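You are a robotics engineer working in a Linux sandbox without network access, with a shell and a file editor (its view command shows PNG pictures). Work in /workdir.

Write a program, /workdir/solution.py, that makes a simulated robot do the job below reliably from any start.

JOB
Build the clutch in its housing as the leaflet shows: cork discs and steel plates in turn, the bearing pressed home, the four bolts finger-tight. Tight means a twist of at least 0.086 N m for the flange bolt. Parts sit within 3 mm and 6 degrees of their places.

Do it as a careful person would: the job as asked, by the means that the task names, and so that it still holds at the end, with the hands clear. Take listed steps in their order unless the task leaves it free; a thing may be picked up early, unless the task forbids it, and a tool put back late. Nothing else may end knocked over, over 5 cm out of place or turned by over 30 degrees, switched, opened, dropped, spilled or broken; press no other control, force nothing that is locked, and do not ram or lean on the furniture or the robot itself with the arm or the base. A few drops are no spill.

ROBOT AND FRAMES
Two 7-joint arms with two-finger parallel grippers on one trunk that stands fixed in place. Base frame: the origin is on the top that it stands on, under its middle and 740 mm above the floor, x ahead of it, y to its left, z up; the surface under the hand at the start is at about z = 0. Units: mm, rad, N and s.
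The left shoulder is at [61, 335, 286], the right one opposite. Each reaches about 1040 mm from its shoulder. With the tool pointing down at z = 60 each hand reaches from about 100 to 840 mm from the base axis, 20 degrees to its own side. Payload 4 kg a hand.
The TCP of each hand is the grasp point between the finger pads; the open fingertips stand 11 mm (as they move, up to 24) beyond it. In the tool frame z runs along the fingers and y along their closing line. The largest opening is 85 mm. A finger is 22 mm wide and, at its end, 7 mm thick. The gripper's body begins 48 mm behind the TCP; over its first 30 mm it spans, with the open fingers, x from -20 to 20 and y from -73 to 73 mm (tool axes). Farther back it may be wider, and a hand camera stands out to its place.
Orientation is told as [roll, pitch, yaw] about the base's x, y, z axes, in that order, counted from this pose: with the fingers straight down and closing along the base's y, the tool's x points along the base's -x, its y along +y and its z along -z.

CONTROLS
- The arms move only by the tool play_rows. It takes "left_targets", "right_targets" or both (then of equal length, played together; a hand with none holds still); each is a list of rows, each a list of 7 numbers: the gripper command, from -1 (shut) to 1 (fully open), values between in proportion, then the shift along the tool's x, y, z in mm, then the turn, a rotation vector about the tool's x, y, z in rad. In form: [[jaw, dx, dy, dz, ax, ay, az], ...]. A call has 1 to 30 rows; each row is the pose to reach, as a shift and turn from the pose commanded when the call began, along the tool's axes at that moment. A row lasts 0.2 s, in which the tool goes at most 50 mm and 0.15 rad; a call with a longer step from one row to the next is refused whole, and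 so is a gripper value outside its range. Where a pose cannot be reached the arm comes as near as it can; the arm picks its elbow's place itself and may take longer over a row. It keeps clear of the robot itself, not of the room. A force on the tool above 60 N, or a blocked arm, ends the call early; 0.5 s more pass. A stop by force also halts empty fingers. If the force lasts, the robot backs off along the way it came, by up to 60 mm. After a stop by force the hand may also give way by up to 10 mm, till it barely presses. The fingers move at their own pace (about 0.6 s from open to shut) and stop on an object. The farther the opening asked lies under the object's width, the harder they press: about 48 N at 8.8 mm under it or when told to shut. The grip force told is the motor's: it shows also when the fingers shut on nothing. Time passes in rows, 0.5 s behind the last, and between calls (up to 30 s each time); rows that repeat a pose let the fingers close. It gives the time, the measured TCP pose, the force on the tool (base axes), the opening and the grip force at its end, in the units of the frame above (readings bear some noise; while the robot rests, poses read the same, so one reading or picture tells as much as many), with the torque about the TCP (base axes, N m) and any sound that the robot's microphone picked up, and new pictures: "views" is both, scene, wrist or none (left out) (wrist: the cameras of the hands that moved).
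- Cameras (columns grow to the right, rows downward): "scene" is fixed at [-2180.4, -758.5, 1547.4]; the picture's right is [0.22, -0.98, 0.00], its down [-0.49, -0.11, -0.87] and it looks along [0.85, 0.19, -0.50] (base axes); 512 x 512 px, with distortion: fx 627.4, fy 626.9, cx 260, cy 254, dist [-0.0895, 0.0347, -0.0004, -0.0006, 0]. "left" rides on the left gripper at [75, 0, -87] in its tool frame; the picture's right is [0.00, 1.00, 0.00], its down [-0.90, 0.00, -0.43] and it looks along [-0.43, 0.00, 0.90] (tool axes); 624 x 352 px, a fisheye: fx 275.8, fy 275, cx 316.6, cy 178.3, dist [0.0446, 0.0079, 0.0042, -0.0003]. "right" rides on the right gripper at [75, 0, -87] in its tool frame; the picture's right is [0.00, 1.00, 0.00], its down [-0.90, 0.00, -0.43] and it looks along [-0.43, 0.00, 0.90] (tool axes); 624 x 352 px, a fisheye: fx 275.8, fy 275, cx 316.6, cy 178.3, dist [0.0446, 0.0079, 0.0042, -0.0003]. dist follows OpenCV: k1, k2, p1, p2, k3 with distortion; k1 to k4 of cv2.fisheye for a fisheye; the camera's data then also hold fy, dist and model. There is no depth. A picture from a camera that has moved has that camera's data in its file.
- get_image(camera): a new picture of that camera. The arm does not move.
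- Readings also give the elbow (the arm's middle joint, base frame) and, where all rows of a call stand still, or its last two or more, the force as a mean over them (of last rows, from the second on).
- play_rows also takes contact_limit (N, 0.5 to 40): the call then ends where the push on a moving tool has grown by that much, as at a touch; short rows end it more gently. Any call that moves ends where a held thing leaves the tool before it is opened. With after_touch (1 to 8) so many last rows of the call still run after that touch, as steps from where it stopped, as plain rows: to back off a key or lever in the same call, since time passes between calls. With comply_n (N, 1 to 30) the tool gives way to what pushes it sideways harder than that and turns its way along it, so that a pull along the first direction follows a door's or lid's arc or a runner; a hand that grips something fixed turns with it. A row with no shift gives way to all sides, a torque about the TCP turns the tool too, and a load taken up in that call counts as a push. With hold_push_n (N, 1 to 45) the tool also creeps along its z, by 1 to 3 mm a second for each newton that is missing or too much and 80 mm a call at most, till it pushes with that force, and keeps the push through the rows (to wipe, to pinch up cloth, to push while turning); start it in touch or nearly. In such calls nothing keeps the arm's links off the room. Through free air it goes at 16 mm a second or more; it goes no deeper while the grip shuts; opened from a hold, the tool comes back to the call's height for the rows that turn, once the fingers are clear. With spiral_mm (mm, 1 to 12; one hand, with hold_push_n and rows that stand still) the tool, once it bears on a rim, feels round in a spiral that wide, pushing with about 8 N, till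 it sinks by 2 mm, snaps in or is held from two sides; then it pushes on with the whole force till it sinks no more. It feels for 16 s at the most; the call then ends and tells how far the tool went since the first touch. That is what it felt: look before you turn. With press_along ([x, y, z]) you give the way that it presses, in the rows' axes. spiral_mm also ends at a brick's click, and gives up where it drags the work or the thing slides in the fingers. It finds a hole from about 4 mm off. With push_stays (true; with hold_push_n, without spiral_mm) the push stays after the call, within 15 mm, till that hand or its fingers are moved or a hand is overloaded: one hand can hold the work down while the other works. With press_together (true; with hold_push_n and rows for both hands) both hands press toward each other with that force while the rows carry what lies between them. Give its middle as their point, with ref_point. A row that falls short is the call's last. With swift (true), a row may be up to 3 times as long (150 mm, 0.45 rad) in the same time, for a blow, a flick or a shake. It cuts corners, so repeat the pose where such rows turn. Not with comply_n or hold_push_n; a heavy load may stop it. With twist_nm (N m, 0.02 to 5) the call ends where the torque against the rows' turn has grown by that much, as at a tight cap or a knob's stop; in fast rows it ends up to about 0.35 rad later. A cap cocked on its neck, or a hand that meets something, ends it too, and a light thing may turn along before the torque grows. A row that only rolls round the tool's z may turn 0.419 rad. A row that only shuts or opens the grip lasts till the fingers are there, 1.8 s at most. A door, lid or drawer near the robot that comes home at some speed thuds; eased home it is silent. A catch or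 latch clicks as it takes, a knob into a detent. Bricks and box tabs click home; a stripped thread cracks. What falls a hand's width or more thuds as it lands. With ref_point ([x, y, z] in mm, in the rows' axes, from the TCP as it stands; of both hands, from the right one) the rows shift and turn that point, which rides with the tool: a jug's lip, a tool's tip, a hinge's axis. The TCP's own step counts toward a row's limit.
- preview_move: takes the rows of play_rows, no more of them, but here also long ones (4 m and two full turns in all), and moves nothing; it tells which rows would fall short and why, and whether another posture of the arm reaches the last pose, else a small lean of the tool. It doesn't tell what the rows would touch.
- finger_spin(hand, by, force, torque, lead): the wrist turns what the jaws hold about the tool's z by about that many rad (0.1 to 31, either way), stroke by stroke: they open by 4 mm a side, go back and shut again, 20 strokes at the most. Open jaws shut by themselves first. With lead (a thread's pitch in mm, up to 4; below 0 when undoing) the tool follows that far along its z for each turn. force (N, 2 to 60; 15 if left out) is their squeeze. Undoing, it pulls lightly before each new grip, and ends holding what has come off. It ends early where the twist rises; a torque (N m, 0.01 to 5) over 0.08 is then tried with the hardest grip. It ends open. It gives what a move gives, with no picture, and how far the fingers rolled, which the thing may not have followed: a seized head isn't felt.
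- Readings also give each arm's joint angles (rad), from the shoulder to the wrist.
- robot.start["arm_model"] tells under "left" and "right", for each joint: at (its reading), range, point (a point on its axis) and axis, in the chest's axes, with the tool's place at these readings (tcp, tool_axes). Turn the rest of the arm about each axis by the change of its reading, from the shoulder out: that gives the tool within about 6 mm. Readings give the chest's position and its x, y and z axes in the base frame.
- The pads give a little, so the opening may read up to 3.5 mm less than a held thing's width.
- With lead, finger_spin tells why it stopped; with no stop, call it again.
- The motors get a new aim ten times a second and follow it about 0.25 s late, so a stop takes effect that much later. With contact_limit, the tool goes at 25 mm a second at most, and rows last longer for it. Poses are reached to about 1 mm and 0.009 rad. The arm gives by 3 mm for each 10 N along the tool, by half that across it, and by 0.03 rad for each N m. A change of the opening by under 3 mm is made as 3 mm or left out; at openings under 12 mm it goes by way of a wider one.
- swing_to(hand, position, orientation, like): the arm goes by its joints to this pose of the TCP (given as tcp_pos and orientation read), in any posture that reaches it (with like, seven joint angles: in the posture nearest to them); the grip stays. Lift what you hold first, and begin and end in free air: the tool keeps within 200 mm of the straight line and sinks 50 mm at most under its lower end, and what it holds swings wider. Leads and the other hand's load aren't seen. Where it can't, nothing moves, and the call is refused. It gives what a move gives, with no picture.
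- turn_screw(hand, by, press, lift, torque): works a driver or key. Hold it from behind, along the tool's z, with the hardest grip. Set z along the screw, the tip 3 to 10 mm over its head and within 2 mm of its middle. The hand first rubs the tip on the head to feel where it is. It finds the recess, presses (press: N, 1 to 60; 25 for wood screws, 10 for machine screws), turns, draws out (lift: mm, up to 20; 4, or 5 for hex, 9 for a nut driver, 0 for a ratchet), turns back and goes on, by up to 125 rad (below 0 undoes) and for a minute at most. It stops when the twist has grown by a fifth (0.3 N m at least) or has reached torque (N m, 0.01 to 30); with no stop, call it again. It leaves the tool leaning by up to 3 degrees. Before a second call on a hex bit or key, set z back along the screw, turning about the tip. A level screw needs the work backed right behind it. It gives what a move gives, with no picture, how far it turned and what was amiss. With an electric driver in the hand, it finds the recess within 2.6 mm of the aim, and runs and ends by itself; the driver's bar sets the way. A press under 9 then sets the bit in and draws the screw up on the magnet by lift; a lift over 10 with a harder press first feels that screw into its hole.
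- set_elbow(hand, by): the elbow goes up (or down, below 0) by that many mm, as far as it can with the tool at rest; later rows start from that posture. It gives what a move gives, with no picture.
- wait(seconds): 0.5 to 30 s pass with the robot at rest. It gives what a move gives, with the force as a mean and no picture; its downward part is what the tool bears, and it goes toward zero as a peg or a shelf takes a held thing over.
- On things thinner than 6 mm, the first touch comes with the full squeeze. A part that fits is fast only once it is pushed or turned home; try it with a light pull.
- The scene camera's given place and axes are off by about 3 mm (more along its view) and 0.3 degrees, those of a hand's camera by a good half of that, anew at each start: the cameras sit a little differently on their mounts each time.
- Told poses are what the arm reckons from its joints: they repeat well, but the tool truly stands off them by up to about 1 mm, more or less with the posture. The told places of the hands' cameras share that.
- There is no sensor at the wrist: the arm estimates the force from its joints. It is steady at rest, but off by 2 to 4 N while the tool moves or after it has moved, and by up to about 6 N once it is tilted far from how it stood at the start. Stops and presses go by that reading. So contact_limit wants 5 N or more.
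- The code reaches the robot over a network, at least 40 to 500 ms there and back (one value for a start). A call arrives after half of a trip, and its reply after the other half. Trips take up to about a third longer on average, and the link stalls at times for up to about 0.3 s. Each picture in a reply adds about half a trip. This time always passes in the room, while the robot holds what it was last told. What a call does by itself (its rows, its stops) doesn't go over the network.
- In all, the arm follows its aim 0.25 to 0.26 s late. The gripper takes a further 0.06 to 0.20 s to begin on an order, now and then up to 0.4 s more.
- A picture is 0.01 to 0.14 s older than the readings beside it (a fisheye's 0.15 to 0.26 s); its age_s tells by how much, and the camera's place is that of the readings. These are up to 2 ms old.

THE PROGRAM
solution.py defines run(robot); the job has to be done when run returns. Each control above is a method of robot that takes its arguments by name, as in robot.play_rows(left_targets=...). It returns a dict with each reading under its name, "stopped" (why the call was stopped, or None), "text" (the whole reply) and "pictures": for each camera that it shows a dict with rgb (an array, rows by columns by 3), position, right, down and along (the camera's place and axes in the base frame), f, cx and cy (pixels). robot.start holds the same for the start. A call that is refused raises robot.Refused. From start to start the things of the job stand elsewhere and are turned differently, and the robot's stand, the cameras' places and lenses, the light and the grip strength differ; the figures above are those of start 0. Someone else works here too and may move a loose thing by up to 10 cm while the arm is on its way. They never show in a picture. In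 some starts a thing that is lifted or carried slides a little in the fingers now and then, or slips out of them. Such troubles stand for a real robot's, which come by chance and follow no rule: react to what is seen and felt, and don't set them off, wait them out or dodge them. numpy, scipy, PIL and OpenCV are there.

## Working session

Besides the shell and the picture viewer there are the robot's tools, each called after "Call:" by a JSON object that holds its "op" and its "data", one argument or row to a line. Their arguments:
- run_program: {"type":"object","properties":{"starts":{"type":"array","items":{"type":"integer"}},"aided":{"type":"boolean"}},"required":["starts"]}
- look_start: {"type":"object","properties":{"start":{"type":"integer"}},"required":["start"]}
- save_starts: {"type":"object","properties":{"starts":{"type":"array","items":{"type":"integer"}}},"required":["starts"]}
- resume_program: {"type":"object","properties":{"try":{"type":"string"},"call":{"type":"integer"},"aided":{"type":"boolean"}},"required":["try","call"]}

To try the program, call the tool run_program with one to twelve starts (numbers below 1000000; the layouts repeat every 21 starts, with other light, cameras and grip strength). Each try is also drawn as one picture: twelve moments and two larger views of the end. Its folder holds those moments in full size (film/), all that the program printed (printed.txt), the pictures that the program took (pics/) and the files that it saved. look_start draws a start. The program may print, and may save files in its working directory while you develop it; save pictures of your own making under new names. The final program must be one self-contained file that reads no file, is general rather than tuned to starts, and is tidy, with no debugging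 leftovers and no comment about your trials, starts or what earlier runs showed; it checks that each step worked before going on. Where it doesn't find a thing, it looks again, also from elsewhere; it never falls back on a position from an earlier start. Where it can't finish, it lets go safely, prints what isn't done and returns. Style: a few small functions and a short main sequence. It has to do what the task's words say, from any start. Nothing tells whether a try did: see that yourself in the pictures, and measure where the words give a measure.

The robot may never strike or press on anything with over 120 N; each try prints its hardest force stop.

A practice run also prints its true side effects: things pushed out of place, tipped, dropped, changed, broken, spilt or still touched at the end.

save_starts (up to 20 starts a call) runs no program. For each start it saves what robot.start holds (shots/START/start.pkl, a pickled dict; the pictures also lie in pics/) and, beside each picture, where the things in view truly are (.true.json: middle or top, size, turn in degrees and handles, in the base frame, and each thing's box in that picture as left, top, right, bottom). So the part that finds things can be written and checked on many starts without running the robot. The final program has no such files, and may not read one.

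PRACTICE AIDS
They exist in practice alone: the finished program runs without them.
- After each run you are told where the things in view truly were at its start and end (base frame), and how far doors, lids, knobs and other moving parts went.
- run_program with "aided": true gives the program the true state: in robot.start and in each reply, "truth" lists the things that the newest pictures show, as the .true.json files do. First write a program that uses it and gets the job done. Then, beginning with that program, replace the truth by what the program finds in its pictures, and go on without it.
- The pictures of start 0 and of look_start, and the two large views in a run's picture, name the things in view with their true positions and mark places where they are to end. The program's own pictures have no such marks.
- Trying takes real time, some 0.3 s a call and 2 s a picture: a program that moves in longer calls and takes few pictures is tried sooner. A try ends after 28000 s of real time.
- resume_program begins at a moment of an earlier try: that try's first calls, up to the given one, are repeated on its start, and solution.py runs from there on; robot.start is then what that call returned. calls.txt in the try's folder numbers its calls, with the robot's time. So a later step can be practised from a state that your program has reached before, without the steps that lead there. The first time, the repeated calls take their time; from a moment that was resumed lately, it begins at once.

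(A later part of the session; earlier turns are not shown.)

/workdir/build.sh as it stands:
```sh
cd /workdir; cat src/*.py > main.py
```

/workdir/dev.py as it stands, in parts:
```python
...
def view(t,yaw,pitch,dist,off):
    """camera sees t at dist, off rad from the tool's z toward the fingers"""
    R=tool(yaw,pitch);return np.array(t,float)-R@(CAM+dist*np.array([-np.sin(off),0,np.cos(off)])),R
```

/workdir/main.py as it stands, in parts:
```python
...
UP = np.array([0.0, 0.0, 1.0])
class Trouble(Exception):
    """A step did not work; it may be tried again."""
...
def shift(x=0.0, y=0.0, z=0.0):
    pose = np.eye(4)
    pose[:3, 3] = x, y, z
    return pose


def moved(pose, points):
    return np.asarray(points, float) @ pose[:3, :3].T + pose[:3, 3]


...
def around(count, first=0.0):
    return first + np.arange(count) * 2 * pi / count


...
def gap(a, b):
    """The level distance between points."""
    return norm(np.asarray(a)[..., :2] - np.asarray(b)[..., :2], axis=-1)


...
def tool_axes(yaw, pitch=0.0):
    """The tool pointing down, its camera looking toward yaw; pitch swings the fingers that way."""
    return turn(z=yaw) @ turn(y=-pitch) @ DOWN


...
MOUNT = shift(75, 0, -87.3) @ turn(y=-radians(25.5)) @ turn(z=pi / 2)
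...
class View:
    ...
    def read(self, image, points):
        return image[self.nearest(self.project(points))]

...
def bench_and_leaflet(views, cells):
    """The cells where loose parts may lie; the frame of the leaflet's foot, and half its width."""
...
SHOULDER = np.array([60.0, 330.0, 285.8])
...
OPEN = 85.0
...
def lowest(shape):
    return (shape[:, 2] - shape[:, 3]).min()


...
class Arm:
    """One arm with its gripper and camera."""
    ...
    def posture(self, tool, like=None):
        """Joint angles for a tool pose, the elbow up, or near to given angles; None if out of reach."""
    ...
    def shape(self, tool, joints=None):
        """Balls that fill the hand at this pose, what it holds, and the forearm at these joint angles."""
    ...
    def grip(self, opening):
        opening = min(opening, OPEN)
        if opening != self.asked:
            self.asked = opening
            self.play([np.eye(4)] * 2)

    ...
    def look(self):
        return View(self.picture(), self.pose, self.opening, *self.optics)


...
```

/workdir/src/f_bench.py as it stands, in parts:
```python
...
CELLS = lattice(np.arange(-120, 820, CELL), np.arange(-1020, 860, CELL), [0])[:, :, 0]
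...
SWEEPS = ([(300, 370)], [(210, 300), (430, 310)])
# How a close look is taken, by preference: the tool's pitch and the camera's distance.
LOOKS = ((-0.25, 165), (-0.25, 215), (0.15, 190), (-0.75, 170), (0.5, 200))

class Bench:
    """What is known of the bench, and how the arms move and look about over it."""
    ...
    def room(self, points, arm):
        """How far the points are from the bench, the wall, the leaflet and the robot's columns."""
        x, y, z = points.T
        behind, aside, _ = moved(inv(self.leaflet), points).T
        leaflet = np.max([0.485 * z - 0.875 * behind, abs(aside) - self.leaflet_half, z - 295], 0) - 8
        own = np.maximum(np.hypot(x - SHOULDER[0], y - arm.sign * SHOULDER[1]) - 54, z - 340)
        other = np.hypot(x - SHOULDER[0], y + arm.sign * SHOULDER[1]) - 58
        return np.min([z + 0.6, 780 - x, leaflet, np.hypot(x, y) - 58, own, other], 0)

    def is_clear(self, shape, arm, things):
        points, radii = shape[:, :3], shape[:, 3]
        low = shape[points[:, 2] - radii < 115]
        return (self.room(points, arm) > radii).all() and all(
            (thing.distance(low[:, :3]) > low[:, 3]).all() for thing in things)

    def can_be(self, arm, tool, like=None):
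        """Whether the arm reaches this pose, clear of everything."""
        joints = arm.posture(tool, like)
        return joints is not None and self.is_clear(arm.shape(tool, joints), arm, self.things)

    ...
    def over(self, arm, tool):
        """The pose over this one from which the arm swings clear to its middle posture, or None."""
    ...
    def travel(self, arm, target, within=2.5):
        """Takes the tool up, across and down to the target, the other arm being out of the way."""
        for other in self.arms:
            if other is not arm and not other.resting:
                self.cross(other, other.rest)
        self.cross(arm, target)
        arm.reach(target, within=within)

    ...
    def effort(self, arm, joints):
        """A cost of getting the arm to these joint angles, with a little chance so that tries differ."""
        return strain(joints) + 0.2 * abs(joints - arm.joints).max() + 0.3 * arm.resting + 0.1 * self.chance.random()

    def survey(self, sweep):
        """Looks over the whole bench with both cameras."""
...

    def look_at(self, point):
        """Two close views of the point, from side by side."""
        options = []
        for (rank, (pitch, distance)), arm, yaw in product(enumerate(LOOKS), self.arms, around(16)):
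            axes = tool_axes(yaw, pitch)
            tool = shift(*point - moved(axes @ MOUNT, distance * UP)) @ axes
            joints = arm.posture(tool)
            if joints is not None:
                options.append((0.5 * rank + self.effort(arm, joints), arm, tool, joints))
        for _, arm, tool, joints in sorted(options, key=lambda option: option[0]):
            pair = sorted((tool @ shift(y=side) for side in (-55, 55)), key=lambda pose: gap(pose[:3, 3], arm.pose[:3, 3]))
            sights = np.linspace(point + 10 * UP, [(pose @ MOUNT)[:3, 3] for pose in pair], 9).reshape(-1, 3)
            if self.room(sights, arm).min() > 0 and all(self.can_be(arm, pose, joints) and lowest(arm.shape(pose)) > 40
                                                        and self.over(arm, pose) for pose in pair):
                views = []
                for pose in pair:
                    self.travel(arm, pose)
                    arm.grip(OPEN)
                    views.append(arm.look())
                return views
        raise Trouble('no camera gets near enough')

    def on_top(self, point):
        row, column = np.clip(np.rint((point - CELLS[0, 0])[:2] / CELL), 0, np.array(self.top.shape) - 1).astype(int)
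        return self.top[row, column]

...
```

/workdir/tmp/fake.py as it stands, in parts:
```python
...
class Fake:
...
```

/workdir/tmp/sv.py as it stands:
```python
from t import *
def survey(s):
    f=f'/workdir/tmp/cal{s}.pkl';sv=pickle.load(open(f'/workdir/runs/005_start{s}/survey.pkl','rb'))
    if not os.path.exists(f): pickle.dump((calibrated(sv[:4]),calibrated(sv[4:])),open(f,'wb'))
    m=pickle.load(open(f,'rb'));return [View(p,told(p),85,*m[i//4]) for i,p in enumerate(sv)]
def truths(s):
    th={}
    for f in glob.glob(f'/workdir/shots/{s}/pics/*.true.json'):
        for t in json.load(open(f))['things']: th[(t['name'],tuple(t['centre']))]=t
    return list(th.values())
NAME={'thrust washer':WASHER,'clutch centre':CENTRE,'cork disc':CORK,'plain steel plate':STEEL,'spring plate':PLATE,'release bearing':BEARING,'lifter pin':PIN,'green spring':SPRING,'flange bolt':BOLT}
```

```bash
cd /workdir/tmp; cat > c.py <<'E'
from sv import *
for s in range(20):
    o=[]
    for t in truths(s):
        k=NAME.get(t['name']);c=np.array(t['centre'])
        if k and c[1]<850:
            d=min(gap(c,(60,330)),gap(c,(60,-330)),gap(c,(0,0)))
            if d<170 or c[0]<60 or c[0]>600: o.append(f"{k.name[:8]} {c[0]:.0f},{c[1]:.0f},{c[2]:.0f} t{t['tilt']} d{d:.0f}")
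    print(s,' | '.join(o))
E
python c.py
```

```text
0 steel pl 205,-411,13 t0 d166 | spring 81,-45,12 t0 d93 | spring -10,204,12 t0 d144
1 
2 spring 50,201,12 t0 d129
3 spring 117,111,12 t0 d161 | spring 117,457,12 t0 d139
4 spring 82,427,12 t0 d99 | spring 127,405,12 t0 d101
5 
6 spring 148,390,12 t0 d107 | spring 87,250,12 t0 d84 | spring 611,152,12 t0 d579
7 spring 161,218,12 t0 d151 | spring 88,-47,12 t0 d100
8 spring 77,90,12 t0 d118
9 spring 173,229,12 t0 d152 | spring 62,93,12 t0 d112
10 spring 135,79,12 t0 d156 | spring 61,95,12 t0 d113
11 spring 113,416,12 t0 d101 | spring -1,224,12 t0 d122
12 
13 
14 spring 53,-67,12 t0 d85
15 spring 43,74,12 t0 d86
16 spring 627,204,12 t0 d581
17 spring 65,439,12 t0 d109
18 steel pl 196,-315,13 t0 d137 | spring 7,124,12 t0 d124 | spring 199,354,12 t0 d141 | bearing 93,-409,5 t0 d86
19 spring 165,266,12 t0 d123 | spring 205,329,12 t0 d145
```

```bash
cd /workdir/tmp; python - <<'E'
import cv2
im=cv2.imread('/workdir/shots/0/pics/000_scene.png');cv2.imwrite('a.png',cv2.resize(im[100:380,130:410],None,fx=3,fy=3,interpolation=cv2.INTER_CUBIC))
E
```

```text
(no output)
```

View /workdir/tmp/a.png

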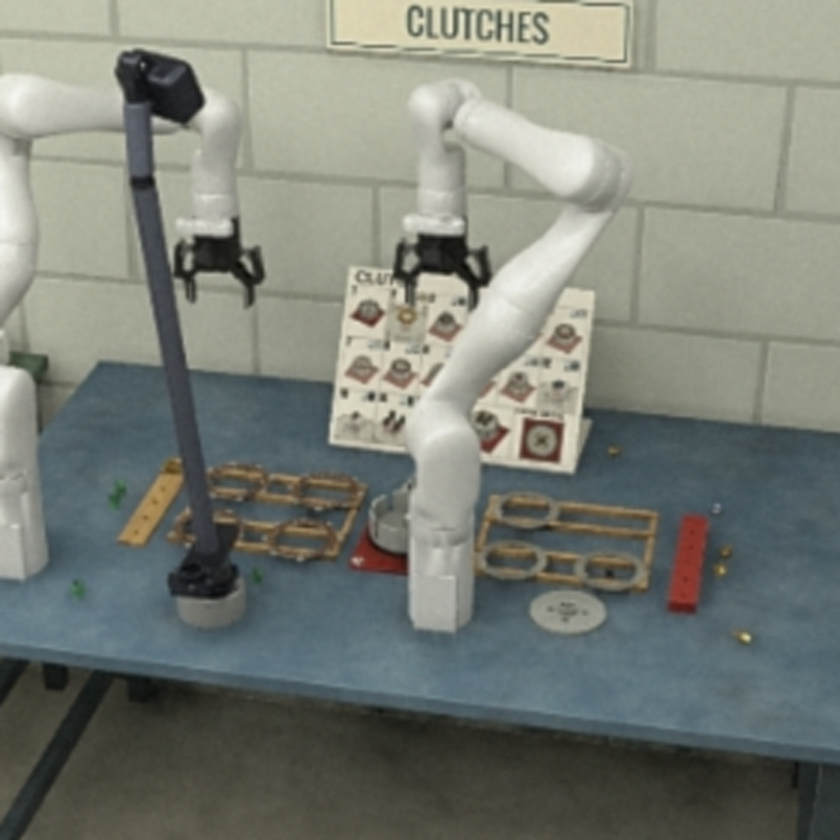

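```bash
cd /workdir; python - <<'E'
p='src/f_bench.py';s=open(p).read()
a=s.index("        own = np.maximum(");b=s.index("    def is_clear(")
s=s[:a]+'''        ahead = x - np.clip(x, 35, SHOULDER[0])
        own = np.maximum(np.hypot(ahead, y - arm.sign * SHOULDER[1]) - 54, z - 340)
        other = np.hypot(ahead, y + arm.sign * SHOULDER[1]) - 58
        mast = np.minimum(np.maximum(np.hypot(x, y) - 56, z - 140), np.hypot(x + 0.19 * z, y) - 45)
        return np.min([z + 0.6, 780 - x, leaflet, mast, own, other], 0)

'''+s[b:]
a=s.index("    def look_at(");b=s.index("    def on_top(")
s=s[:a]+'''    def can_see(self, arm, tool, point):
        sight = np.linspace(point + 10 * UP, (tool @ MOUNT)[:3, 3], 12)
        return (self.room(sight, arm).min() > 0 and lowest(arm.shape(tool)) > 40
                and self.can_be(arm, tool) and self.over(arm, tool))

    def look_at(self, point):
        """Two close views of the point, from places well apart."""
        for arm in self.arms:
            arm.grip(OPEN)
        options, views = [], []
        for (rank, (pitch, distance)), arm, yaw, side in product(enumerate(LOOKS), self.arms, around(16), (-55, 55)):
            axes = tool_axes(yaw, pitch)
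            tool = shift(*point - moved(axes @ MOUNT, (side, 0, distance))) @ axes
            joints = arm.posture(tool)
            if joints is not None:
                options.append((0.4 * rank, arm, tool, joints))
        for _ in range(2):
            options.sort(key=lambda option: option[0] + self.effort(option[1], option[3]))
            for _, arm, tool, _ in options:
                if all(gap((tool @ MOUNT)[:3, 3], view.eye) > 90 for view in views) and self.can_see(arm, tool, point):
                    self.travel(arm, tool)
                    views.append(arm.look())
                    break
        if len(views) < 2:
            raise Trouble('no camera gets near enough')
        return views

'''+s[b:]
s=s.replace("LOOKS = ((-0.25, 165), (-0.25, 215), (0.15, 190), (-0.75, 170), (0.5, 200))","LOOKS = ((-0.25, 165), (-0.25, 215), (-0.75, 170), (0.15, 190), (-1.1, 180), (0.5, 200))")
open(p,'w').write(s)
E
sh build.sh; cd tmp; cat > c.py <<'E'
from fake import *
r=Fake(0);b=Bench(r);vs=survey(0);Arm.picture=lambda a:vs[0].picture
for a in b.arms: a.optics=(MOUNT,vs[0].bench)
b.top,b.leaflet,b.leaflet_half=bench_and_leaflet(vs,CELLS);b.survey(SWEEPS[0])
for p in [(-10,204),(-1,224),(7,124),(81,-45),(53,-67),(43,74),(65,439),(87,250),(82,427),(93,-409),(611,152),(627,204),(34,-490),(400,-850),(300,0),(250,160),(400,160)]:
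    t0=time.time();c0=r.st['clock']
    try: v=b.look_at(np.array([*p,12.]));print(p,[a.side for a in b.arms if not a.resting],[x.eye-[*p,0] for x in v],round(time.time()-t0,1),round(r.st['clock']-c0))
    except Trouble as e: print(p,e)
E
python c.py
```

```text
(-10, 204) ['right'] [array([-50.59, -38.57, 173.87]), array([ 55.  ,  31.98, 173.87])] 0.2 13
(-1, 224) ['right'] [array([ 63.05,   8.5 , 173.87]), array([-61.5 , -16.28, 173.87])] 0.2 10
(7, 124) ['right'] [array([ -8.5 ,  63.05, 173.87]), array([ 16.28, -61.5 , 173.87])] 0.2 9
(81, -45) ['right'] [array([-31.98,  55.  , 173.87]), array([ -8.5 , -63.05, 173.87])] 0.1 9
(53, -67) ['right'] [array([ -8.5 , -63.05, 173.87]), array([  9.42,  68.36, 222.92])] 0.1 7
(43, 74) ['right'] [array([ -8.5 ,  63.05, 173.87]), array([ 16.28, -61.5 , 173.87])] 0.2 13
(65, 439) ['left'] [array([ 51.04,  55.  , 174.16]), array([-51.04,  55.  , 174.16])] 0.3 15
(87, 250) ['right'] [array([-50.59, -38.57, 173.87]), array([ 63.05,   8.5 , 173.87])] 0.3 18
(82, 427) ['left'] [array([ 74.98,   2.8 , 174.16]), array([ -2.8 ,  74.98, 174.16])] 0.3 21
(93, -409) ['right'] [array([ 74.98,  -2.8 , 174.16]), array([  2.8 , -74.98, 174.16])] 0.3 18
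(611, 152) ['right'] [array([ 50.59, -38.57, 173.87]), array([-16.28,  61.5 , 173.87])] 0.2 13
(627, 204) ['right'] [array([-38.57,  50.59, 173.87]), array([ 31.98, -55.  , 173.87])] 0.2 10
(34, -490) ['right'] [array([-50.59, -38.57, 173.87]), array([ 50.59, -38.57, 173.87])] 0.2 15
(400, -850) ['right'] [array([  8.5 ,  63.05, 173.87]), array([  8.5 , -63.05, 173.87])] 0.2 10
(300, 0) ['right'] [array([ 38.57,  50.59, 173.87]), array([-61.5 , -16.28, 173.87])] 0.2 12
(250, 160) ['right'] [array([-50.59, -38.57, 173.87]), array([ 16.28,  61.5 , 173.87])] 0.2 8
(400, 160) ['right'] [array([-61.5 , -16.28, 173.87]), array([ 38.57,  50.59, 173.87])] 0.2 8
```

Call:
{"op": "run_program", "data": {
  "starts": [0,4,11,12,13,14,15,16,17,18,19,20],
  "aided": true
}}

```text
start 0: the program crashed; ended at 17 s after 4 calls; force stops 0; side effects: none; picture: runs/014_start0/film.png
truly, at the start (base frame, mm): thrust washer middle [368.0, 175.0, 18.0], turned -90.0 degrees; clutch centre middle [370.0, -248.0, 27.0], turned -97.0 degrees; cork disc middle [196.0, -85.0, 14.0], turned -78.0 degrees; plain steel plate middle [205.0, -411.0, 13.0], turned -82.0 degrees; cork disc middle [196.0, 65.0, 14.0], turned -60.0 degrees; plain steel plate middle [207.0, -561.0, 13.0], turned -68.0 degrees; cork disc middle [346.0, -85.0, 14.0], turned -42.0 degrees; plain steel plate middle [355.0, -409.0, 13.0], turned -54.0 degrees; cork disc middle [346.0, 65.0, 14.0], turned -24.0 degrees; spring plate middle [93.0, -513.0, 9.0], turned -134.0 degrees; lifter pin middle [198.0, -561.0, 7.0], turned 105.0 degrees; green spring middle [287.0, 243.0, 12.0], turned 49.0 degrees; green spring middle [245.0, 239.0, 12.0], turned 136.0 degrees; green spring middle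 [81.0, -45.0, 12.0], turned -151.0 degrees; green spring middle [-10.0, 204.0, 12.0], turned -14.0 degrees; release bearing middle [433.0, -705.0, 5.0], turned -156.0 degrees
truly, at the end (base frame, mm): thrust washer middle [368.0, 175.0, 18.0], turned -90.0 degrees; clutch centre middle [370.0, -248.0, 27.0], turned -97.0 degrees; cork disc middle [196.0, -85.0, 14.0], turned -78.0 degrees; plain steel plate middle [205.0, -411.0, 13.0], turned -82.0 degrees; cork disc middle [196.0, 65.0, 14.0], turned -60.0 degrees; plain steel plate middle [207.0, -561.0, 13.0], turned -68.0 degrees; cork disc middle [346.0, -85.0, 14.0], turned -42.0 degrees; plain steel plate middle [355.0, -409.0, 13.0], turned -54.0 degrees; cork disc middle [346.0, 65.0, 14.0], turned -24.0 degrees; spring plate middle [93.0, -513.0, 9.0], turned -134.0 degrees; lifter pin middle [198.0, -561.0, 7.0], turned 105.0 degrees; green spring middle [287.0, 243.0, 12.0], turned 49.0 degrees; green spring middle [245.0, 239.0, 12.0], turned 136.0 degrees; green spring middle [81.0, -45.0, 12.0], turned -151.0 degrees; green spring middle [-10.0, 204.0, 12.0], turned -14.0 degrees; release bearing middle [433.0, -705.0, 5.0], turned -156.0 degrees
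Traceback (most recent call last):
  File "solution.py", line 5, in run
    install(robot);b=Bench(robot);b.survey(SWEEPS[0]);log('leaflet',b.leaflet[:2,3],b.leaflet_half)
                                  ~~~~~~~~^^^^^^^^^^^
  File "/workdir/main.py", line 820, in survey
    shots.append((arm.picture(), arm.pose))
                  ~~~~~~~~~~~^^
  File "/workdir/harness.py", line 23, in picture
    r=self.robot.get_image(camera=self.side);p=r['pictures'][self.side];S['n']+=1;p['n']=S['n'];S['truth']=r.get('truth');S['clock']=r['clock']
                                                                                                                                     ~^^^^^^^^^
KeyError: 'clock'

start 4: the program crashed; ended at 19 s after 4 calls; force stops 0; side effects: none; picture: runs/014_start4/film.png
truly, at the start (base frame, mm): thrust washer middle [418.0, 525.0, 18.0], turned -90.0 degrees; clutch centre middle [453.0, 90.0, 27.0], turned -77.0 degrees; cork disc middle [246.0, 265.0, 14.0], turned -78.0 degrees; plain steel plate middle [246.0, -65.0, 13.0], turned -83.0 degrees; cork disc middle [246.0, 415.0, 14.0], turned -60.0 degrees; plain steel plate middle [246.0, -215.0, 13.0], turned -69.0 degrees; cork disc middle [396.0, 265.0, 14.0], turned -42.0 degrees; plain steel plate middle [396.0, -65.0, 13.0], turned -55.0 degrees; cork disc middle [396.0, 415.0, 14.0], turned -24.0 degrees; spring plate middle [397.0, -87.0, 23.0], turned 100.0 degrees; lifter pin middle [291.0, -422.0, 9.0], turned 14.0 degrees; green spring middle [520.0, 584.0, 12.0], turned -69.0 degrees; green spring middle [370.0, 626.0, 12.0], turned 30.0 degrees; green spring middle [82.0, 427.0, 12.0], turned 32.0 degrees; green spring middle [127.0, 405.0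, 12.0], turned 150.0 degrees; release bearing middle [496.0, -199.0, 5.0], turned 145.0 degrees
truly, at the end (base frame, mm): clutch centre middle [453.0, 90.0, 27.0], turned -77.0 degrees; cork disc middle [246.0, 265.0, 14.0], turned -78.0 degrees; plain steel plate middle [246.0, -65.0, 13.0], turned -83.0 degrees; cork disc middle [246.0, 415.0, 14.0], turned -60.0 degrees; plain steel plate middle [246.0, -215.0, 13.0], turned -69.0 degrees; cork disc middle [396.0, 265.0, 14.0], turned -42.0 degrees; plain steel plate middle [396.0, -65.0, 13.0], turned -55.0 degrees; spring plate middle [397.0, -87.0, 23.0], turned 100.0 degrees; lifter pin middle [291.0, -422.0, 9.0], turned 14.0 degrees; release bearing middle [496.0, -199.0, 5.0], turned 145.0 degrees; flange bolt middle [171.0, -416.0, 10.0], turned -5.0 degrees; flange bolt middle [13.0, -100.0, 10.0], turned 9.0 degrees; flange bolt middle [577.0, -290.0, 10.0], turned 72.0 degrees; flange bolt middle [559.0, -391.0, 10.0], turned -50.0 degrees; plate rest middle [321.0, -138.0, 6.0], turned -90.0 degrees; bolt board middle [306.0, -325.0, 10.0], turned 0.0 degrees
Traceback (most recent call last):
  File "solution.py", line 5, in run
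    install(robot);b=Bench(robot);b.survey(SWEEPS[0]);log('leaflet',b.leaflet[:2,3],b.leaflet_half)
                                  ~~~~~~~~^^^^^^^^^^^
  File "/workdir/main.py", line 820, in survey
    shots.append((arm.picture(), arm.pose))
                  ~~~~~~~~~~~^^
  File "/workdir/harness.py", line 23, in picture
    r=self.robot.get_image(camera=self.side);p=r['pictures'][self.side];S['n']+=1;p['n']=S['n'];S['truth']=r.get('truth');S['clock']=r['clock']
                                                                                                                                     ~^^^^^^^^^
KeyError: 'clock'

start 11: the program crashed; ended at 15 s after 4 calls; force stops 0; side effects: none; picture: runs/014_start11/film.png
truly, at the start (base frame, mm): thrust washer middle [442.0, 341.0, 18.0], turned -91.0 degrees; clutch centre middle [434.0, -95.0, 27.0], turned -91.0 degrees; cork disc middle [246.0, 65.0, 14.0], turned -78.0 degrees; plain steel plate middle [248.0, -262.0, 13.0], turned -79.0 degrees; cork disc middle [246.0, 215.0, 14.0], turned -60.0 degrees; plain steel plate middle [259.0, -413.0, 13.0], turned -65.0 degrees; cork disc middle [396.0, 65.0, 14.0], turned -42.0 degrees; plain steel plate middle [400.0, -252.0, 13.0], turned -49.0 degrees; cork disc middle [396.0, 215.0, 14.0], turned -24.0 degrees; spring plate middle [346.0, -311.0, 20.0], turned 120.0 degrees; lifter pin middle [466.0, -289.0, 9.0], turned 66.0 degrees; green spring middle [113.0, 416.0, 12.0], turned 107.0 degrees; green spring middle [236.0, 410.0, 12.0], turned -77.0 degrees; green spring middle [-1.0, 224.0, 12.0], turned -161.0 degrees; green spring middle [503.0, 357.0, 8.0], turned -91.0 degrees; release bearing middle [356.0, -603.0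, 5.0], turned -179.0 degrees
truly, at the end (base frame, mm): thrust washer middle [442.0, 341.0, 18.0], turned -91.0 degrees; clutch centre middle [434.0, -95.0, 27.0], turned -91.0 degrees; cork disc middle [246.0, 65.0, 14.0], turned -78.0 degrees; plain steel plate middle [248.0, -262.0, 13.0], turned -79.0 degrees; cork disc middle [246.0, 215.0, 14.0], turned -60.0 degrees; plain steel plate middle [259.0, -413.0, 13.0], turned -65.0 degrees; cork disc middle [396.0, 65.0, 14.0], turned -42.0 degrees; plain steel plate middle [400.0, -252.0, 13.0], turned -49.0 degrees; cork disc middle [396.0, 215.0, 14.0], turned -24.0 degrees; spring plate middle [346.0, -311.0, 20.0], turned 120.0 degrees; lifter pin middle [466.0, -289.0, 9.0], turned 66.0 degrees; green spring middle [236.0, 410.0, 12.0], turned -77.0 degrees; green spring middle [-1.0, 224.0, 12.0], turned -161.0 degrees; green spring middle [503.0, 357.0, 8.0], turned -91.0 degrees; release bearing middle [356.0, -603.0, 5.0], turned -179.0 degrees; flange bolt middle [164.0, -573.0, 10.0], turned 45.0 degrees
Traceback (most recent call last):
  File "solution.py", line 5, in run
    install(robot);b=Bench(robot);b.survey(SWEEPS[0]);log('leaflet',b.leaflet[:2,3],b.leaflet_half)
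                                  ~~~~~~~~^^^^^^^^^^^
  File "/workdir/main.py", line 820, in survey
    shots.append((arm.picture(), arm.pose))
                  ~~~~~~~~~~~^^
  File "/workdir/harness.py", line 23, in picture
    r=self.robot.get_image(camera=self.side);p=r['pictures'][self.side];S['n']+=1;p['n']=S['n'];S['truth']=r.get('truth');S['clock']=r['clock']
                                                                                                                                     ~^^^^^^^^^
KeyError: 'clock'

start 12: the program crashed; ended at 20 s after 4 calls; force stops 0; side effects: none; picture: runs/014_start12/film.png
truly, at the start (base frame, mm): thrust washer middle [418.0, 325.0, 18.0], turned -90.0 degrees; clutch centre middle [452.0, -103.0, 27.0], turned -82.0 degrees; cork disc middle [246.0, 65.0, 14.0], turned -78.0 degrees; plain steel plate middle [252.0, -257.0, 13.0], turned -84.0 degrees; cork disc middle [246.0, 215.0, 14.0], turned -60.0 degrees; plain steel plate middle [250.0, -407.0, 13.0], turned -70.0 degrees; cork disc middle [396.0, 65.0, 14.0], turned -42.0 degrees; plain steel plate middle [402.0, -258.0, 13.0], turned -56.0 degrees; cork disc middle [396.0, 215.0, 14.0], turned -24.0 degrees; spring plate middle [278.0, -300.0, 23.0], turned 161.0 degrees; lifter pin middle [532.0, -346.0, 9.0], turned -21.0 degrees; green spring middle [474.0, 373.0, 12.0], turned -178.0 degrees; green spring middle [311.0, 431.0, 12.0], turned 76.0 degrees; green spring middle [509.0, 252.0, 12.0], turned -82.0 degrees; green spring middle [322.0, 485.0, 12.0], turned 124.0 degrees; release bearing middle [532.0, -449.0, 5.0], turned -129.0 degrees
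truly, at the end (base frame, mm): thrust washer middle [418.0, 325.0, 18.0], turned -90.0 degrees; clutch centre middle [452.0, -103.0, 27.0], turned -82.0 degrees; cork disc middle [246.0, 65.0, 14.0], turned -78.0 degrees; plain steel plate middle [252.0, -257.0, 13.0], turned -84.0 degrees; cork disc middle [246.0, 215.0, 14.0], turned -60.0 degrees; plain steel plate middle [250.0, -407.0, 13.0], turned -70.0 degrees; cork disc middle [396.0, 65.0, 14.0], turned -42.0 degrees; plain steel plate middle [402.0, -258.0, 13.0], turned -56.0 degrees; cork disc middle [396.0, 215.0, 14.0], turned -24.0 degrees; spring plate middle [278.0, -300.0, 23.0], turned 161.0 degrees; lifter pin middle [532.0, -346.0, 9.0], turned -21.0 degrees; green spring middle [474.0, 373.0, 12.0], turned -178.0 degrees; green spring middle [311.0, 431.0, 12.0], turned 76.0 degrees; green spring middle [509.0, 252.0, 12.0], turned -82.0 degrees; release bearing middle [532.0, -449.0, 5.0], turned -129.0 degrees; flange bolt middle [260.0, -607.0, 10.0], turned -148.0 degrees
Traceback (most recent call last):
  File "solution.py", line 5, in run
    install(robot);b=Bench(robot);b.survey(SWEEPS[0]);log('leaflet',b.leaflet[:2,3],b.leaflet_half)
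                                  ~~~~~~~~^^^^^^^^^^^
  File "/workdir/main.py", line 820, in survey
    shots.append((arm.picture(), arm.pose))
                  ~~~~~~~~~~~^^
  File "/workdir/harness.py", line 23, in picture
    r=self.robot.get_image(camera=self.side);p=r['pictures'][self.side];S['n']+=1;p['n']=S['n'];S['truth']=r.get('truth');S['clock']=r['clock']
                                                                                                                                     ~^^^^^^^^^
KeyError: 'clock'

start 13: the program crashed; ended at 20 s after 4 calls; force stops 0; side effects: none; picture: runs/014_start13/film.png
truly, at the start (base frame, mm): thrust washer middle [418.0, 425.0, 18.0], turned -90.0 degrees; clutch centre middle [484.0, 0.0, 27.0], turned -81.0 degrees; cork disc middle [246.0, 165.0, 14.0], turned -78.0 degrees; plain steel plate middle [271.0, -163.0, 13.0], turned -84.0 degrees; cork disc middle [246.0, 315.0, 14.0], turned -60.0 degrees; plain steel plate middle [269.0, -313.0, 13.0], turned -70.0 degrees; cork disc middle [396.0, 165.0, 14.0], turned -42.0 degrees; plain steel plate middle [421.0, -165.0, 13.0], turned -56.0 degrees; cork disc middle [396.0, 315.0, 14.0], turned -24.0 degrees; spring plate middle [292.0, -225.0, 23.0], turned -55.0 degrees; lifter pin middle [570.0, -250.0, 9.0], turned 70.0 degrees; green spring middle [262.0, 480.0, 12.0], turned 19.0 degrees; green spring middle [226.0, 541.0, 12.0], turned 88.0 degrees; green spring middle [180.0, 469.0, 12.0], turned -68.0 degrees; green spring middle [515.0, 269.0, 12.0], turned -133.0 degrees; release bearing middle [540.0, -441.0, 5.0], turned -6.0 degrees
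truly, at the end (base frame, mm): thrust washer middle [418.0, 425.0, 18.0], turned -90.0 degrees; clutch centre middle [484.0, 0.0, 27.0], turned -81.0 degrees; cork disc middle [246.0, 165.0, 14.0], turned -78.0 degrees; plain steel plate middle [271.0, -163.0, 13.0], turned -84.0 degrees; cork disc middle [246.0, 315.0, 14.0], turned -60.0 degrees; plain steel plate middle [269.0, -313.0, 13.0], turned -70.0 degrees; cork disc middle [396.0, 165.0, 14.0], turned -42.0 degrees; plain steel plate middle [421.0, -165.0, 13.0], turned -56.0 degrees; cork disc middle [396.0, 315.0, 14.0], turned -24.0 degrees; spring plate middle [292.0, -225.0, 23.0], turned -55.0 degrees; lifter pin middle [570.0, -250.0, 9.0], turned 70.0 degrees; green spring middle [262.0, 480.0, 12.0], turned 19.0 degrees; release bearing middle [540.0, -441.0, 5.0], turned -6.0 degrees; flange bolt middle [327.0, -461.0, 10.0], turned -103.0 degrees; flange bolt middle [262.0, -493.0, 10.0], turned -4.0 degrees; flange bolt middle [118.0, -430.0, 10.0], turned -111.0 degrees
Traceback (most recent call last):
  File "solution.py", line 5, in run
    install(robot);b=Bench(robot);b.survey(SWEEPS[0]);log('leaflet',b.leaflet[:2,3],b.leaflet_half)
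                                  ~~~~~~~~^^^^^^^^^^^
  File "/workdir/main.py", line 820, in survey
    shots.append((arm.picture(), arm.pose))
                  ~~~~~~~~~~~^^
  File "/workdir/harness.py", line 23, in picture
    r=self.robot.get_image(camera=self.side);p=r['pictures'][self.side];S['n']+=1;p['n']=S['n'];S['truth']=r.get('truth');S['clock']=r['clock']
                                                                                                                                     ~^^^^^^^^^
KeyError: 'clock'

start 14: the program crashed; ended at 15 s after 4 calls; force stops 0; side effects: none; picture: runs/014_start14/film.png
truly, at the start (base frame, mm): thrust washer middle [418.0, 125.0, 18.0], turned -90.0 degrees; clutch centre middle [467.0, -311.0, 27.0], turned -86.0 degrees; cork disc middle [246.0, -135.0, 14.0], turned -78.0 degrees; plain steel plate middle [246.0, -465.0, 13.0], turned -83.0 degrees; cork disc middle [246.0, 15.0, 14.0], turned -60.0 degrees; plain steel plate middle [246.0, -615.0, 13.0], turned -69.0 degrees; cork disc middle [396.0, -135.0, 14.0], turned -42.0 degrees; plain steel plate middle [396.0, -465.0, 13.0], turned -55.0 degrees; cork disc middle [396.0, 15.0, 14.0], turned -24.0 degrees; spring plate middle [169.0, -501.0, 17.0], turned 128.0 degrees; lifter pin middle [479.0, -413.0, 9.0], turned 155.0 degrees; green spring middle [53.0, -67.0, 12.0], turned 0.0 degrees; green spring middle [530.0, 30.0, 12.0], turned -45.0 degrees; green spring middle [269.0, 208.0, 12.0], turned 137.0 degrees; release bearing middle [269.0, -827.0, 5.0], turned -44.0 degrees; flange bolt middle [439.0, -778.0, 10.0], turned -13.0 degrees
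truly, at the end (base frame, mm): thrust washer middle [418.0, 125.0, 18.0], turned -90.0 degrees; clutch centre middle [467.0, -311.0, 27.0], turned -86.0 degrees; cork disc middle [246.0, -135.0, 14.0], turned -78.0 degrees; plain steel plate middle [246.0, -465.0, 13.0], turned -83.0 degrees; cork disc middle [246.0, 15.0, 14.0], turned -60.0 degrees; plain steel plate middle [246.0, -615.0, 13.0], turned -69.0 degrees; cork disc middle [396.0, -135.0, 14.0], turned -42.0 degrees; plain steel plate middle [396.0, -465.0, 13.0], turned -55.0 degrees; cork disc middle [396.0, 15.0, 14.0], turned -24.0 degrees; spring plate middle [169.0, -501.0, 17.0], turned 128.0 degrees; lifter pin middle [479.0, -413.0, 9.0], turned 155.0 degrees; green spring middle [53.0, -67.0, 12.0], turned 0.0 degrees; green spring middle [530.0, 30.0, 12.0], turned -45.0 degrees; green spring middle [269.0, 208.0, 12.0], turned 137.0 degrees; green spring middle [31.0, 98.0, 12.0], turned 15.0 degrees; release bearing middle [269.0, -827.0, 5.0], turned -44.0 degrees
Traceback (most recent call last):
  File "solution.py", line 5, in run
    install(robot);b=Bench(robot);b.survey(SWEEPS[0]);log('leaflet',b.leaflet[:2,3],b.leaflet_half)
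                                  ~~~~~~~~^^^^^^^^^^^
  File "/workdir/main.py", line 820, in survey
    shots.append((arm.picture(), arm.pose))
                  ~~~~~~~~~~~^^
  File "/workdir/harness.py", line 23, in picture
    r=self.robot.get_image(camera=self.side);p=r['pictures'][self.side];S['n']+=1;p['n']=S['n'];S['truth']=r.get('truth');S['clock']=r['clock']
                                                                                                                                     ~^^^^^^^^^
KeyError: 'clock'

start 15: the program crashed; ended at 18 s after 4 calls; force stops 0; side effects: none; picture: runs/014_start15/film.png
truly, at the start (base frame, mm): thrust washer middle [418.0, 225.0, 18.0], turned -90.0 degrees; clutch centre middle [424.0, -199.0, 27.0], turned -81.0 degrees; cork disc middle [246.0, -35.0, 14.0], turned -78.0 degrees; plain steel plate middle [246.0, -365.0, 13.0], turned -83.0 degrees; cork disc middle [246.0, 115.0, 14.0], turned -60.0 degrees; plain steel plate middle [246.0, -515.0, 13.0], turned -69.0 degrees; cork disc middle [396.0, -35.0, 14.0], turned -42.0 degrees; plain steel plate middle [396.0, -365.0, 13.0], turned -55.0 degrees; cork disc middle [396.0, 115.0, 14.0], turned -24.0 degrees; spring plate middle [251.0, -722.0, 9.0], turned -83.0 degrees; lifter pin middle [459.0, -530.0, 9.0], turned -142.0 degrees; green spring middle [517.0, 183.0, 12.0], turned -140.0 degrees; green spring middle [43.0, 74.0, 12.0], turned -170.0 degrees; green spring middle [285.0, 354.0, 12.0], turned -122.0 degrees; green spring middle [107.0, 140.0, 12.0], turned 5.0 degrees; release bearing middle [345.0, -686.0, 5.0], turned 30.0 degrees
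truly, at the end (base frame, mm): thrust washer middle [418.0, 225.0, 18.0], turned -90.0 degrees; clutch centre middle [424.0, -199.0, 27.0], turned -81.0 degrees; cork disc middle [246.0, -35.0, 14.0], turned -78.0 degrees; plain steel plate middle [246.0, -365.0, 13.0], turned -83.0 degrees; cork disc middle [246.0, 115.0, 14.0], turned -60.0 degrees; plain steel plate middle [246.0, -515.0, 13.0], turned -69.0 degrees; cork disc middle [396.0, -35.0, 14.0], turned -42.0 degrees; plain steel plate middle [396.0, -365.0, 13.0], turned -55.0 degrees; cork disc middle [396.0, 115.0, 14.0], turned -24.0 degrees; spring plate middle [251.0, -722.0, 9.0], turned -83.0 degrees; lifter pin middle [459.0, -530.0, 9.0], turned -142.0 degrees; green spring middle [43.0, 74.0, 12.0], turned -170.0 degrees; green spring middle [107.0, 140.0, 12.0], turned 5.0 degrees; release bearing middle [345.0, -686.0, 5.0], turned 30.0 degrees; flange bolt middle [457.0, -706.0, 10.0], turned -27.0 degrees; flange bolt middle [532.0, -552.0, 10.0], turned 73.0 degrees
Traceback (most recent call last):
  File "solution.py", line 5, in run
    install(robot);b=Bench(robot);b.survey(SWEEPS[0]);log('leaflet',b.leaflet[:2,3],b.leaflet_half)
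                                  ~~~~~~~~^^^^^^^^^^^
  File "/workdir/main.py", line 820, in survey
    shots.append((arm.picture(), arm.pose))
                  ~~~~~~~~~~~^^
  File "/workdir/harness.py", line 23, in picture
    r=self.robot.get_image(camera=self.side);p=r['pictures'][self.side];S['n']+=1;p['n']=S['n'];S['truth']=r.get('truth');S['clock']=r['clock']
                                                                                                                                     ~^^^^^^^^^
KeyError: 'clock'

start 16: the program crashed; ended at 19 s after 4 calls; force stops 0; side effects: none; picture: runs/014_start16/film.png
truly, at the start (base frame, mm): thrust washer middle [418.0, 325.0, 18.0], turned -90.0 degrees; clutch centre middle [428.0, -109.0, 27.0], turned -72.0 degrees; cork disc middle [246.0, 65.0, 14.0], turned -78.0 degrees; plain steel plate middle [266.0, -265.0, 13.0], turned -84.0 degrees; cork disc middle [246.0, 215.0, 14.0], turned -60.0 degrees; plain steel plate middle [264.0, -415.0, 13.0], turned -70.0 degrees; cork disc middle [396.0, 65.0, 14.0], turned -42.0 degrees; plain steel plate middle [416.0, -268.0, 13.0], turned -56.0 degrees; cork disc middle [396.0, 215.0, 14.0], turned -24.0 degrees; spring plate middle [283.0, -322.0, 23.0], turned -167.0 degrees; lifter pin middle [443.0, -325.0, 21.0], turned 152.0 degrees; green spring middle [627.0, 204.0, 12.0], turned -153.0 degrees; green spring middle [283.0, 381.0, 12.0], turned 88.0 degrees; green spring middle [515.0, 314.0, 12.0], turned -146.0 degrees; green spring middle [275.0, 334.0, 20.0], turned 162.0 degrees; release bearing middle [466.0, -587.0, 5.0], turned -11.0 degrees
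truly, at the end (base frame, mm): thrust washer middle [418.0, 325.0, 18.0], turned -90.0 degrees; clutch centre middle [428.0, -109.0, 27.0], turned -72.0 degrees; cork disc middle [246.0, 65.0, 14.0], turned -78.0 degrees; plain steel plate middle [266.0, -265.0, 13.0], turned -84.0 degrees; cork disc middle [246.0, 215.0, 14.0], turned -60.0 degrees; plain steel plate middle [264.0, -415.0, 13.0], turned -70.0 degrees; cork disc middle [396.0, 65.0, 14.0], turned -42.0 degrees; plain steel plate middle [416.0, -268.0, 13.0], turned -56.0 degrees; cork disc middle [396.0, 215.0, 14.0], turned -24.0 degrees; spring plate middle [283.0, -322.0, 23.0], turned -167.0 degrees; lifter pin middle [443.0, -325.0, 21.0], turned 152.0 degrees; green spring middle [627.0, 204.0, 12.0], turned -153.0 degrees; green spring middle [515.0, 314.0, 12.0], turned -146.0 degrees; green spring middle [275.0, 334.0, 20.0], turned 162.0 degrees; release bearing middle [466.0, -587.0, 5.0], turned -11.0 degrees; flange bolt middle [313.0, -620.0, 10.0], turned 115.0 degrees
Traceback (most recent call last):
  File "solution.py", line 5, in run
    install(robot);b=Bench(robot);b.survey(SWEEPS[0]);log('leaflet',b.leaflet[:2,3],b.leaflet_half)
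                                  ~~~~~~~~^^^^^^^^^^^
  File "/workdir/main.py", line 820, in survey
    shots.append((arm.picture(), arm.pose))
                  ~~~~~~~~~~~^^
  File "/workdir/harness.py", line 23, in picture
    r=self.robot.get_image(camera=self.side);p=r['pictures'][self.side];S['n']+=1;p['n']=S['n'];S['truth']=r.get('truth');S['clock']=r['clock']
                                                                                                                                     ~^^^^^^^^^
KeyError: 'clock'

start 17: the program crashed; ended at 19 s after 4 calls; force stops 0; side effects: none; picture: runs/014_start17/film.png
truly, at the start (base frame, mm): thrust washer middle [418.0, 425.0, 18.0], turned -90.0 degrees; clutch centre middle [438.0, 8.0, 27.0], turned -88.0 degrees; cork disc middle [246.0, 165.0, 14.0], turned -78.0 degrees; plain steel plate middle [276.0, -159.0, 13.0], turned -83.0 degrees; cork disc middle [246.0, 315.0, 14.0], turned -60.0 degrees; plain steel plate middle [276.0, -309.0, 13.0], turned -69.0 degrees; cork disc middle [396.0, 165.0, 14.0], turned -42.0 degrees; plain steel plate middle [426.0, -159.0, 13.0], turned -55.0 degrees; cork disc middle [396.0, 315.0, 14.0], turned -24.0 degrees; spring plate middle [242.0, -129.0, 22.0], turned 29.0 degrees; lifter pin middle [527.0, -207.0, 9.0], turned -147.0 degrees; green spring middle [65.0, 439.0, 12.0], turned 84.0 degrees; green spring middle [170.0, 525.0, 12.0], turned -136.0 degrees; green spring middle [339.0, 527.0, 12.0], turned -137.0 degrees; green spring middle [548.0, 282.0, 12.0], turned -123.0 degrees; release bearing middle [527.0, -108.0, 5.0], turned 178.0 degrees
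truly, at the end (base frame, mm): clutch centre middle [438.0, 8.0, 27.0], turned -88.0 degrees; cork disc middle [246.0, 165.0, 14.0], turned -78.0 degrees; plain steel plate middle [276.0, -159.0, 13.0], turned -83.0 degrees; cork disc middle [246.0, 315.0, 14.0], turned -60.0 degrees; plain steel plate middle [276.0, -309.0, 13.0], turned -69.0 degrees; cork disc middle [396.0, 165.0, 14.0], turned -42.0 degrees; plain steel plate middle [426.0, -159.0, 13.0], turned -55.0 degrees; cork disc middle [396.0, 315.0, 14.0], turned -24.0 degrees; spring plate middle [242.0, -129.0, 22.0], turned 29.0 degrees; lifter pin middle [527.0, -207.0, 9.0], turned -147.0 degrees; release bearing middle [527.0, -108.0, 5.0], turned 178.0 degrees; flange bolt middle [355.0, -532.0, 10.0], turned -146.0 degrees; flange bolt middle [4.0, -217.0, 10.0], turned -52.0 degrees; flange bolt middle [601.0, -441.0, 10.0], turned -30.0 degrees; flange bolt middle [109.0, -248.0, 10.0], turned -162.0 degrees; plate rest middle [351.0, -232.0, 6.0], turned -90.0 degrees
Traceback (most recent call last):
  File "solution.py", line 5, in run
    install(robot);b=Bench(robot);b.survey(SWEEPS[0]);log('leaflet',b.leaflet[:2,3],b.leaflet_half)
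                                  ~~~~~~~~^^^^^^^^^^^
  File "/workdir/main.py", line 820, in survey
    shots.append((arm.picture(), arm.pose))
                  ~~~~~~~~~~~^^
  File "/workdir/harness.py", line 23, in picture
    r=self.robot.get_image(camera=self.side);p=r['pictures'][self.side];S['n']+=1;p['n']=S['n'];S['truth']=r.get('truth');S['clock']=r['clock']
                                                                                                                                     ~^^^^^^^^^
KeyError: 'clock'

start 18: the program crashed; ended at 15 s after 3 calls; force stops 0; side effects: none; picture: runs/014_start18/film.png
truly, at the start (base frame, mm): thrust washer middle [424.0, 278.0, 18.0], turned -93.0 degrees; clutch centre middle [391.0, -152.0, 27.0], turned 174.0 degrees; cork disc middle [196.0, 15.0, 14.0], turned -78.0 degrees; plain steel plate middle [196.0, -315.0, 13.0], turned -83.0 degrees; cork disc middle [196.0, 165.0, 14.0], turned -60.0 degrees; plain steel plate middle [196.0, -465.0, 13.0], turned -69.0 degrees; cork disc middle [346.0, 15.0, 14.0], turned -42.0 degrees; plain steel plate middle [345.0, -315.0, 13.0], turned -55.0 degrees; cork disc middle [346.0, 165.0, 14.0], turned -24.0 degrees; spring plate middle [419.0, -336.0, 18.0], turned -134.0 degrees; lifter pin middle [496.0, -546.0, 9.0], turned -89.0 degrees; green spring middle [383.0, 382.0, 12.0], turned -162.0 degrees; green spring middle [227.0, 413.0, 12.0], turned -95.0 degrees; green spring middle [7.0, 124.0, 12.0], turned -90.0 degrees; green spring middle [199.0, 354.0, 12.0], turned 117.0 degrees; release bearing middle [93.0, -409.0, 5.0], turned -4.0 degrees
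truly, at the end (base frame, mm): thrust washer middle [424.0, 278.0, 18.0], turned -93.0 degrees; clutch centre middle [391.0, -152.0, 27.0], turned 174.0 degrees; cork disc middle [196.0, 15.0, 14.0], turned -78.0 degrees; plain steel plate middle [196.0, -315.0, 13.0], turned -83.0 degrees; cork disc middle [196.0, 165.0, 14.0], turned -60.0 degrees; plain steel plate middle [196.0, -465.0, 13.0], turned -69.0 degrees; cork disc middle [346.0, 15.0, 14.0], turned -42.0 degrees; plain steel plate middle [345.0, -315.0, 13.0], turned -55.0 degrees; cork disc middle [346.0, 165.0, 14.0], turned -24.0 degrees; spring plate middle [419.0, -336.0, 18.0], turned -134.0 degrees; lifter pin middle [496.0, -546.0, 9.0], turned -89.0 degrees; green spring middle [7.0, 124.0, 12.0], turned -90.0 degrees; release bearing middle [93.0, -409.0, 5.0], turned -4.0 degrees; flange bolt middle [18.0, -653.0, 10.0], turned -156.0 degrees; flange bolt middle [215.0, -637.0, 10.0], turned 152.0 degrees; flange bolt middle [93.0, -236.0, 10.0], turned -116.0 degrees
Traceback (most recent call last):
  File "solution.py", line 5, in run
    install(robot);b=Bench(robot);b.survey(SWEEPS[0]);log('leaflet',b.leaflet[:2,3],b.leaflet_half)
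                                  ~~~~~~~~^^^^^^^^^^^
  File "/workdir/main.py", line 820, in survey
    shots.append((arm.picture(), arm.pose))
                  ~~~~~~~~~~~^^
  File "/workdir/harness.py", line 23, in picture
    r=self.robot.get_image(camera=self.side);p=r['pictures'][self.side];S['n']+=1;p['n']=S['n'];S['truth']=r.get('truth');S['clock']=r['clock']
                                                                                                                                     ~^^^^^^^^^
KeyError: 'clock'

start 19: the program crashed; ended at 15 s after 4 calls; force stops 0; side effects: none; picture: runs/014_start19/film.png
truly, at the start (base frame, mm): thrust washer middle [418.0, 225.0, 18.0], turned -90.0 degrees; clutch centre middle [411.0, -199.0, 27.0], turned 89.0 degrees; cork disc middle [246.0, -35.0, 14.0], turned -78.0 degrees; plain steel plate middle [244.0, -361.0, 13.0], turned -88.0 degrees; cork disc middle [246.0, 115.0, 14.0], turned -60.0 degrees; plain steel plate middle [230.0, -510.0, 13.0], turned -74.0 degrees; cork disc middle [396.0, -35.0, 14.0], turned -42.0 degrees; plain steel plate middle [394.0, -375.0, 13.0], turned -60.0 degrees; cork disc middle [396.0, 115.0, 14.0], turned -24.0 degrees; spring plate middle [297.0, -408.0, 23.0], turned 99.0 degrees; lifter pin middle [103.0, -497.0, 9.0], turned -39.0 degrees; green spring middle [569.0, 207.0, 12.0], turned 151.0 degrees; green spring middle [165.0, 266.0, 12.0], turned -166.0 degrees; green spring middle [205.0, 329.0, 12.0], turned 144.0 degrees; green spring middle [325.0, 294.0, 12.0], turned -8.0 degrees; release bearing middle [236.0, -697.0, 5.0], turned -126.0 degrees
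truly, at the end (base frame, mm): thrust washer middle [418.0, 225.0, 18.0], turned -90.0 degrees; clutch centre middle [411.0, -199.0, 27.0], turned 89.0 degrees; cork disc middle [246.0, -35.0, 14.0], turned -78.0 degrees; plain steel plate middle [244.0, -361.0, 13.0], turned -88.0 degrees; cork disc middle [246.0, 115.0, 14.0], turned -60.0 degrees; plain steel plate middle [230.0, -510.0, 13.0], turned -74.0 degrees; cork disc middle [396.0, -35.0, 14.0], turned -42.0 degrees; plain steel plate middle [394.0, -375.0, 13.0], turned -60.0 degrees; cork disc middle [396.0, 115.0, 14.0], turned -24.0 degrees; spring plate middle [297.0, -408.0, 23.0], turned 99.0 degrees; lifter pin middle [103.0, -497.0, 9.0], turned -39.0 degrees; green spring middle [165.0, 266.0, 12.0], turned -166.0 degrees; green spring middle [205.0, 329.0, 12.0], turned 144.0 degrees; green spring middle [325.0, 294.0, 12.0], turned -8.0 degrees; release bearing middle [236.0, -697.0, 5.0], turned -126.0 degrees; flange bolt middle [375.0, -720.0, 10.0], turned -96.0 degrees
Traceback (most recent call last):
  File "solution.py", line 5, in run
    install(robot);b=Bench(robot);b.survey(SWEEPS[0]);log('leaflet',b.leaflet[:2,3],b.leaflet_half)
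                                  ~~~~~~~~^^^^^^^^^^^
  File "/workdir/main.py", line 820, in survey
    shots.append((arm.picture(), arm.pose))
                  ~~~~~~~~~~~^^
  File "/workdir/harness.py", line 23, in picture
    r=self.robot.get_image(camera=self.side);p=r['pictures'][self.side];S['n']+=1;p['n']=S['n'];S['truth']=r.get('truth');S['clock']=r['clock']
                                                                                                                                     ~^^^^^^^^^
KeyError: 'clock'

start 20: the program crashed; ended at 15 s after 4 calls; force stops 0; side effects: none; picture: runs/014_start20/film.png
truly, at the start (base frame, mm): thrust washer middle [465.0, 251.0, 18.0], turned -87.0 degrees; clutch centre middle [467.0, -196.0, 27.0], turned 97.0 degrees; cork disc middle [246.0, -35.0, 14.0], turned -78.0 degrees; plain steel plate middle [246.0, -365.0, 13.0], turned -83.0 degrees; cork disc middle [246.0, 115.0, 14.0], turned -60.0 degrees; plain steel plate middle [246.0, -515.0, 13.0], turned -69.0 degrees; cork disc middle [396.0, -35.0, 14.0], turned -42.0 degrees; plain steel plate middle [396.0, -365.0, 13.0], turned -55.0 degrees; cork disc middle [396.0, 115.0, 14.0], turned -24.0 degrees; spring plate middle [378.0, -386.0, 23.0], turned 67.0 degrees; lifter pin middle [169.0, -713.0, 9.0], turned 176.0 degrees; green spring middle [120.0, 256.0, 12.0], turned -134.0 degrees; green spring middle [368.0, 338.0, 12.0], turned -157.0 degrees; green spring middle [24.0, 114.0, 12.0], turned 57.0 degrees; green spring middle [521.0, 43.0, 12.0], turned -85.0 degrees; release bearing middle [497.0, -588.0, 5.0], turned 153.0 degrees
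truly, at the end (base frame, mm): thrust washer middle [465.0, 251.0, 18.0], turned -87.0 degrees; clutch centre middle [467.0, -196.0, 27.0], turned 97.0 degrees; cork disc middle [246.0, -35.0, 14.0], turned -78.0 degrees; plain steel plate middle [246.0, -365.0, 13.0], turned -83.0 degrees; cork disc middle [246.0, 115.0, 14.0], turned -60.0 degrees; plain steel plate middle [246.0, -515.0, 13.0], turned -69.0 degrees; cork disc middle [396.0, -35.0, 14.0], turned -42.0 degrees; plain steel plate middle [396.0, -365.0, 13.0], turned -55.0 degrees; cork disc middle [396.0, 115.0, 14.0], turned -24.0 degrees; spring plate middle [378.0, -386.0, 23.0], turned 67.0 degrees; lifter pin middle [169.0, -713.0, 9.0], turned 176.0 degrees; green spring middle [120.0, 256.0, 12.0], turned -134.0 degrees; green spring middle [24.0, 114.0, 12.0], turned 57.0 degrees; green spring middle [521.0, 43.0, 12.0], turned -85.0 degrees; release bearing middle [497.0, -588.0, 5.0], turned 153.0 degrees; flange bolt middle [588.0, -610.0, 10.0], turned -159.0 degrees
Traceback (most recent call last):
  File "solution.py", line 5, in run
    install(robot);b=Bench(robot);b.survey(SWEEPS[0]);log('leaflet',b.leaflet[:2,3],b.leaflet_half)
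                                  ~~~~~~~~^^^^^^^^^^^
  File "/workdir/main.py", line 820, in survey
    shots.append((arm.picture(), arm.pose))
                  ~~~~~~~~~~~^^
  File "/workdir/harness.py", line 23, in picture
    r=self.robot.get_image(camera=self.side);p=r['pictures'][self.side];S['n']+=1;p['n']=S['n'];S['truth']=r.get('truth');S['clock']=r['clock']
                                                                                                                                     ~^^^^^^^^^
KeyError: 'clock'
```

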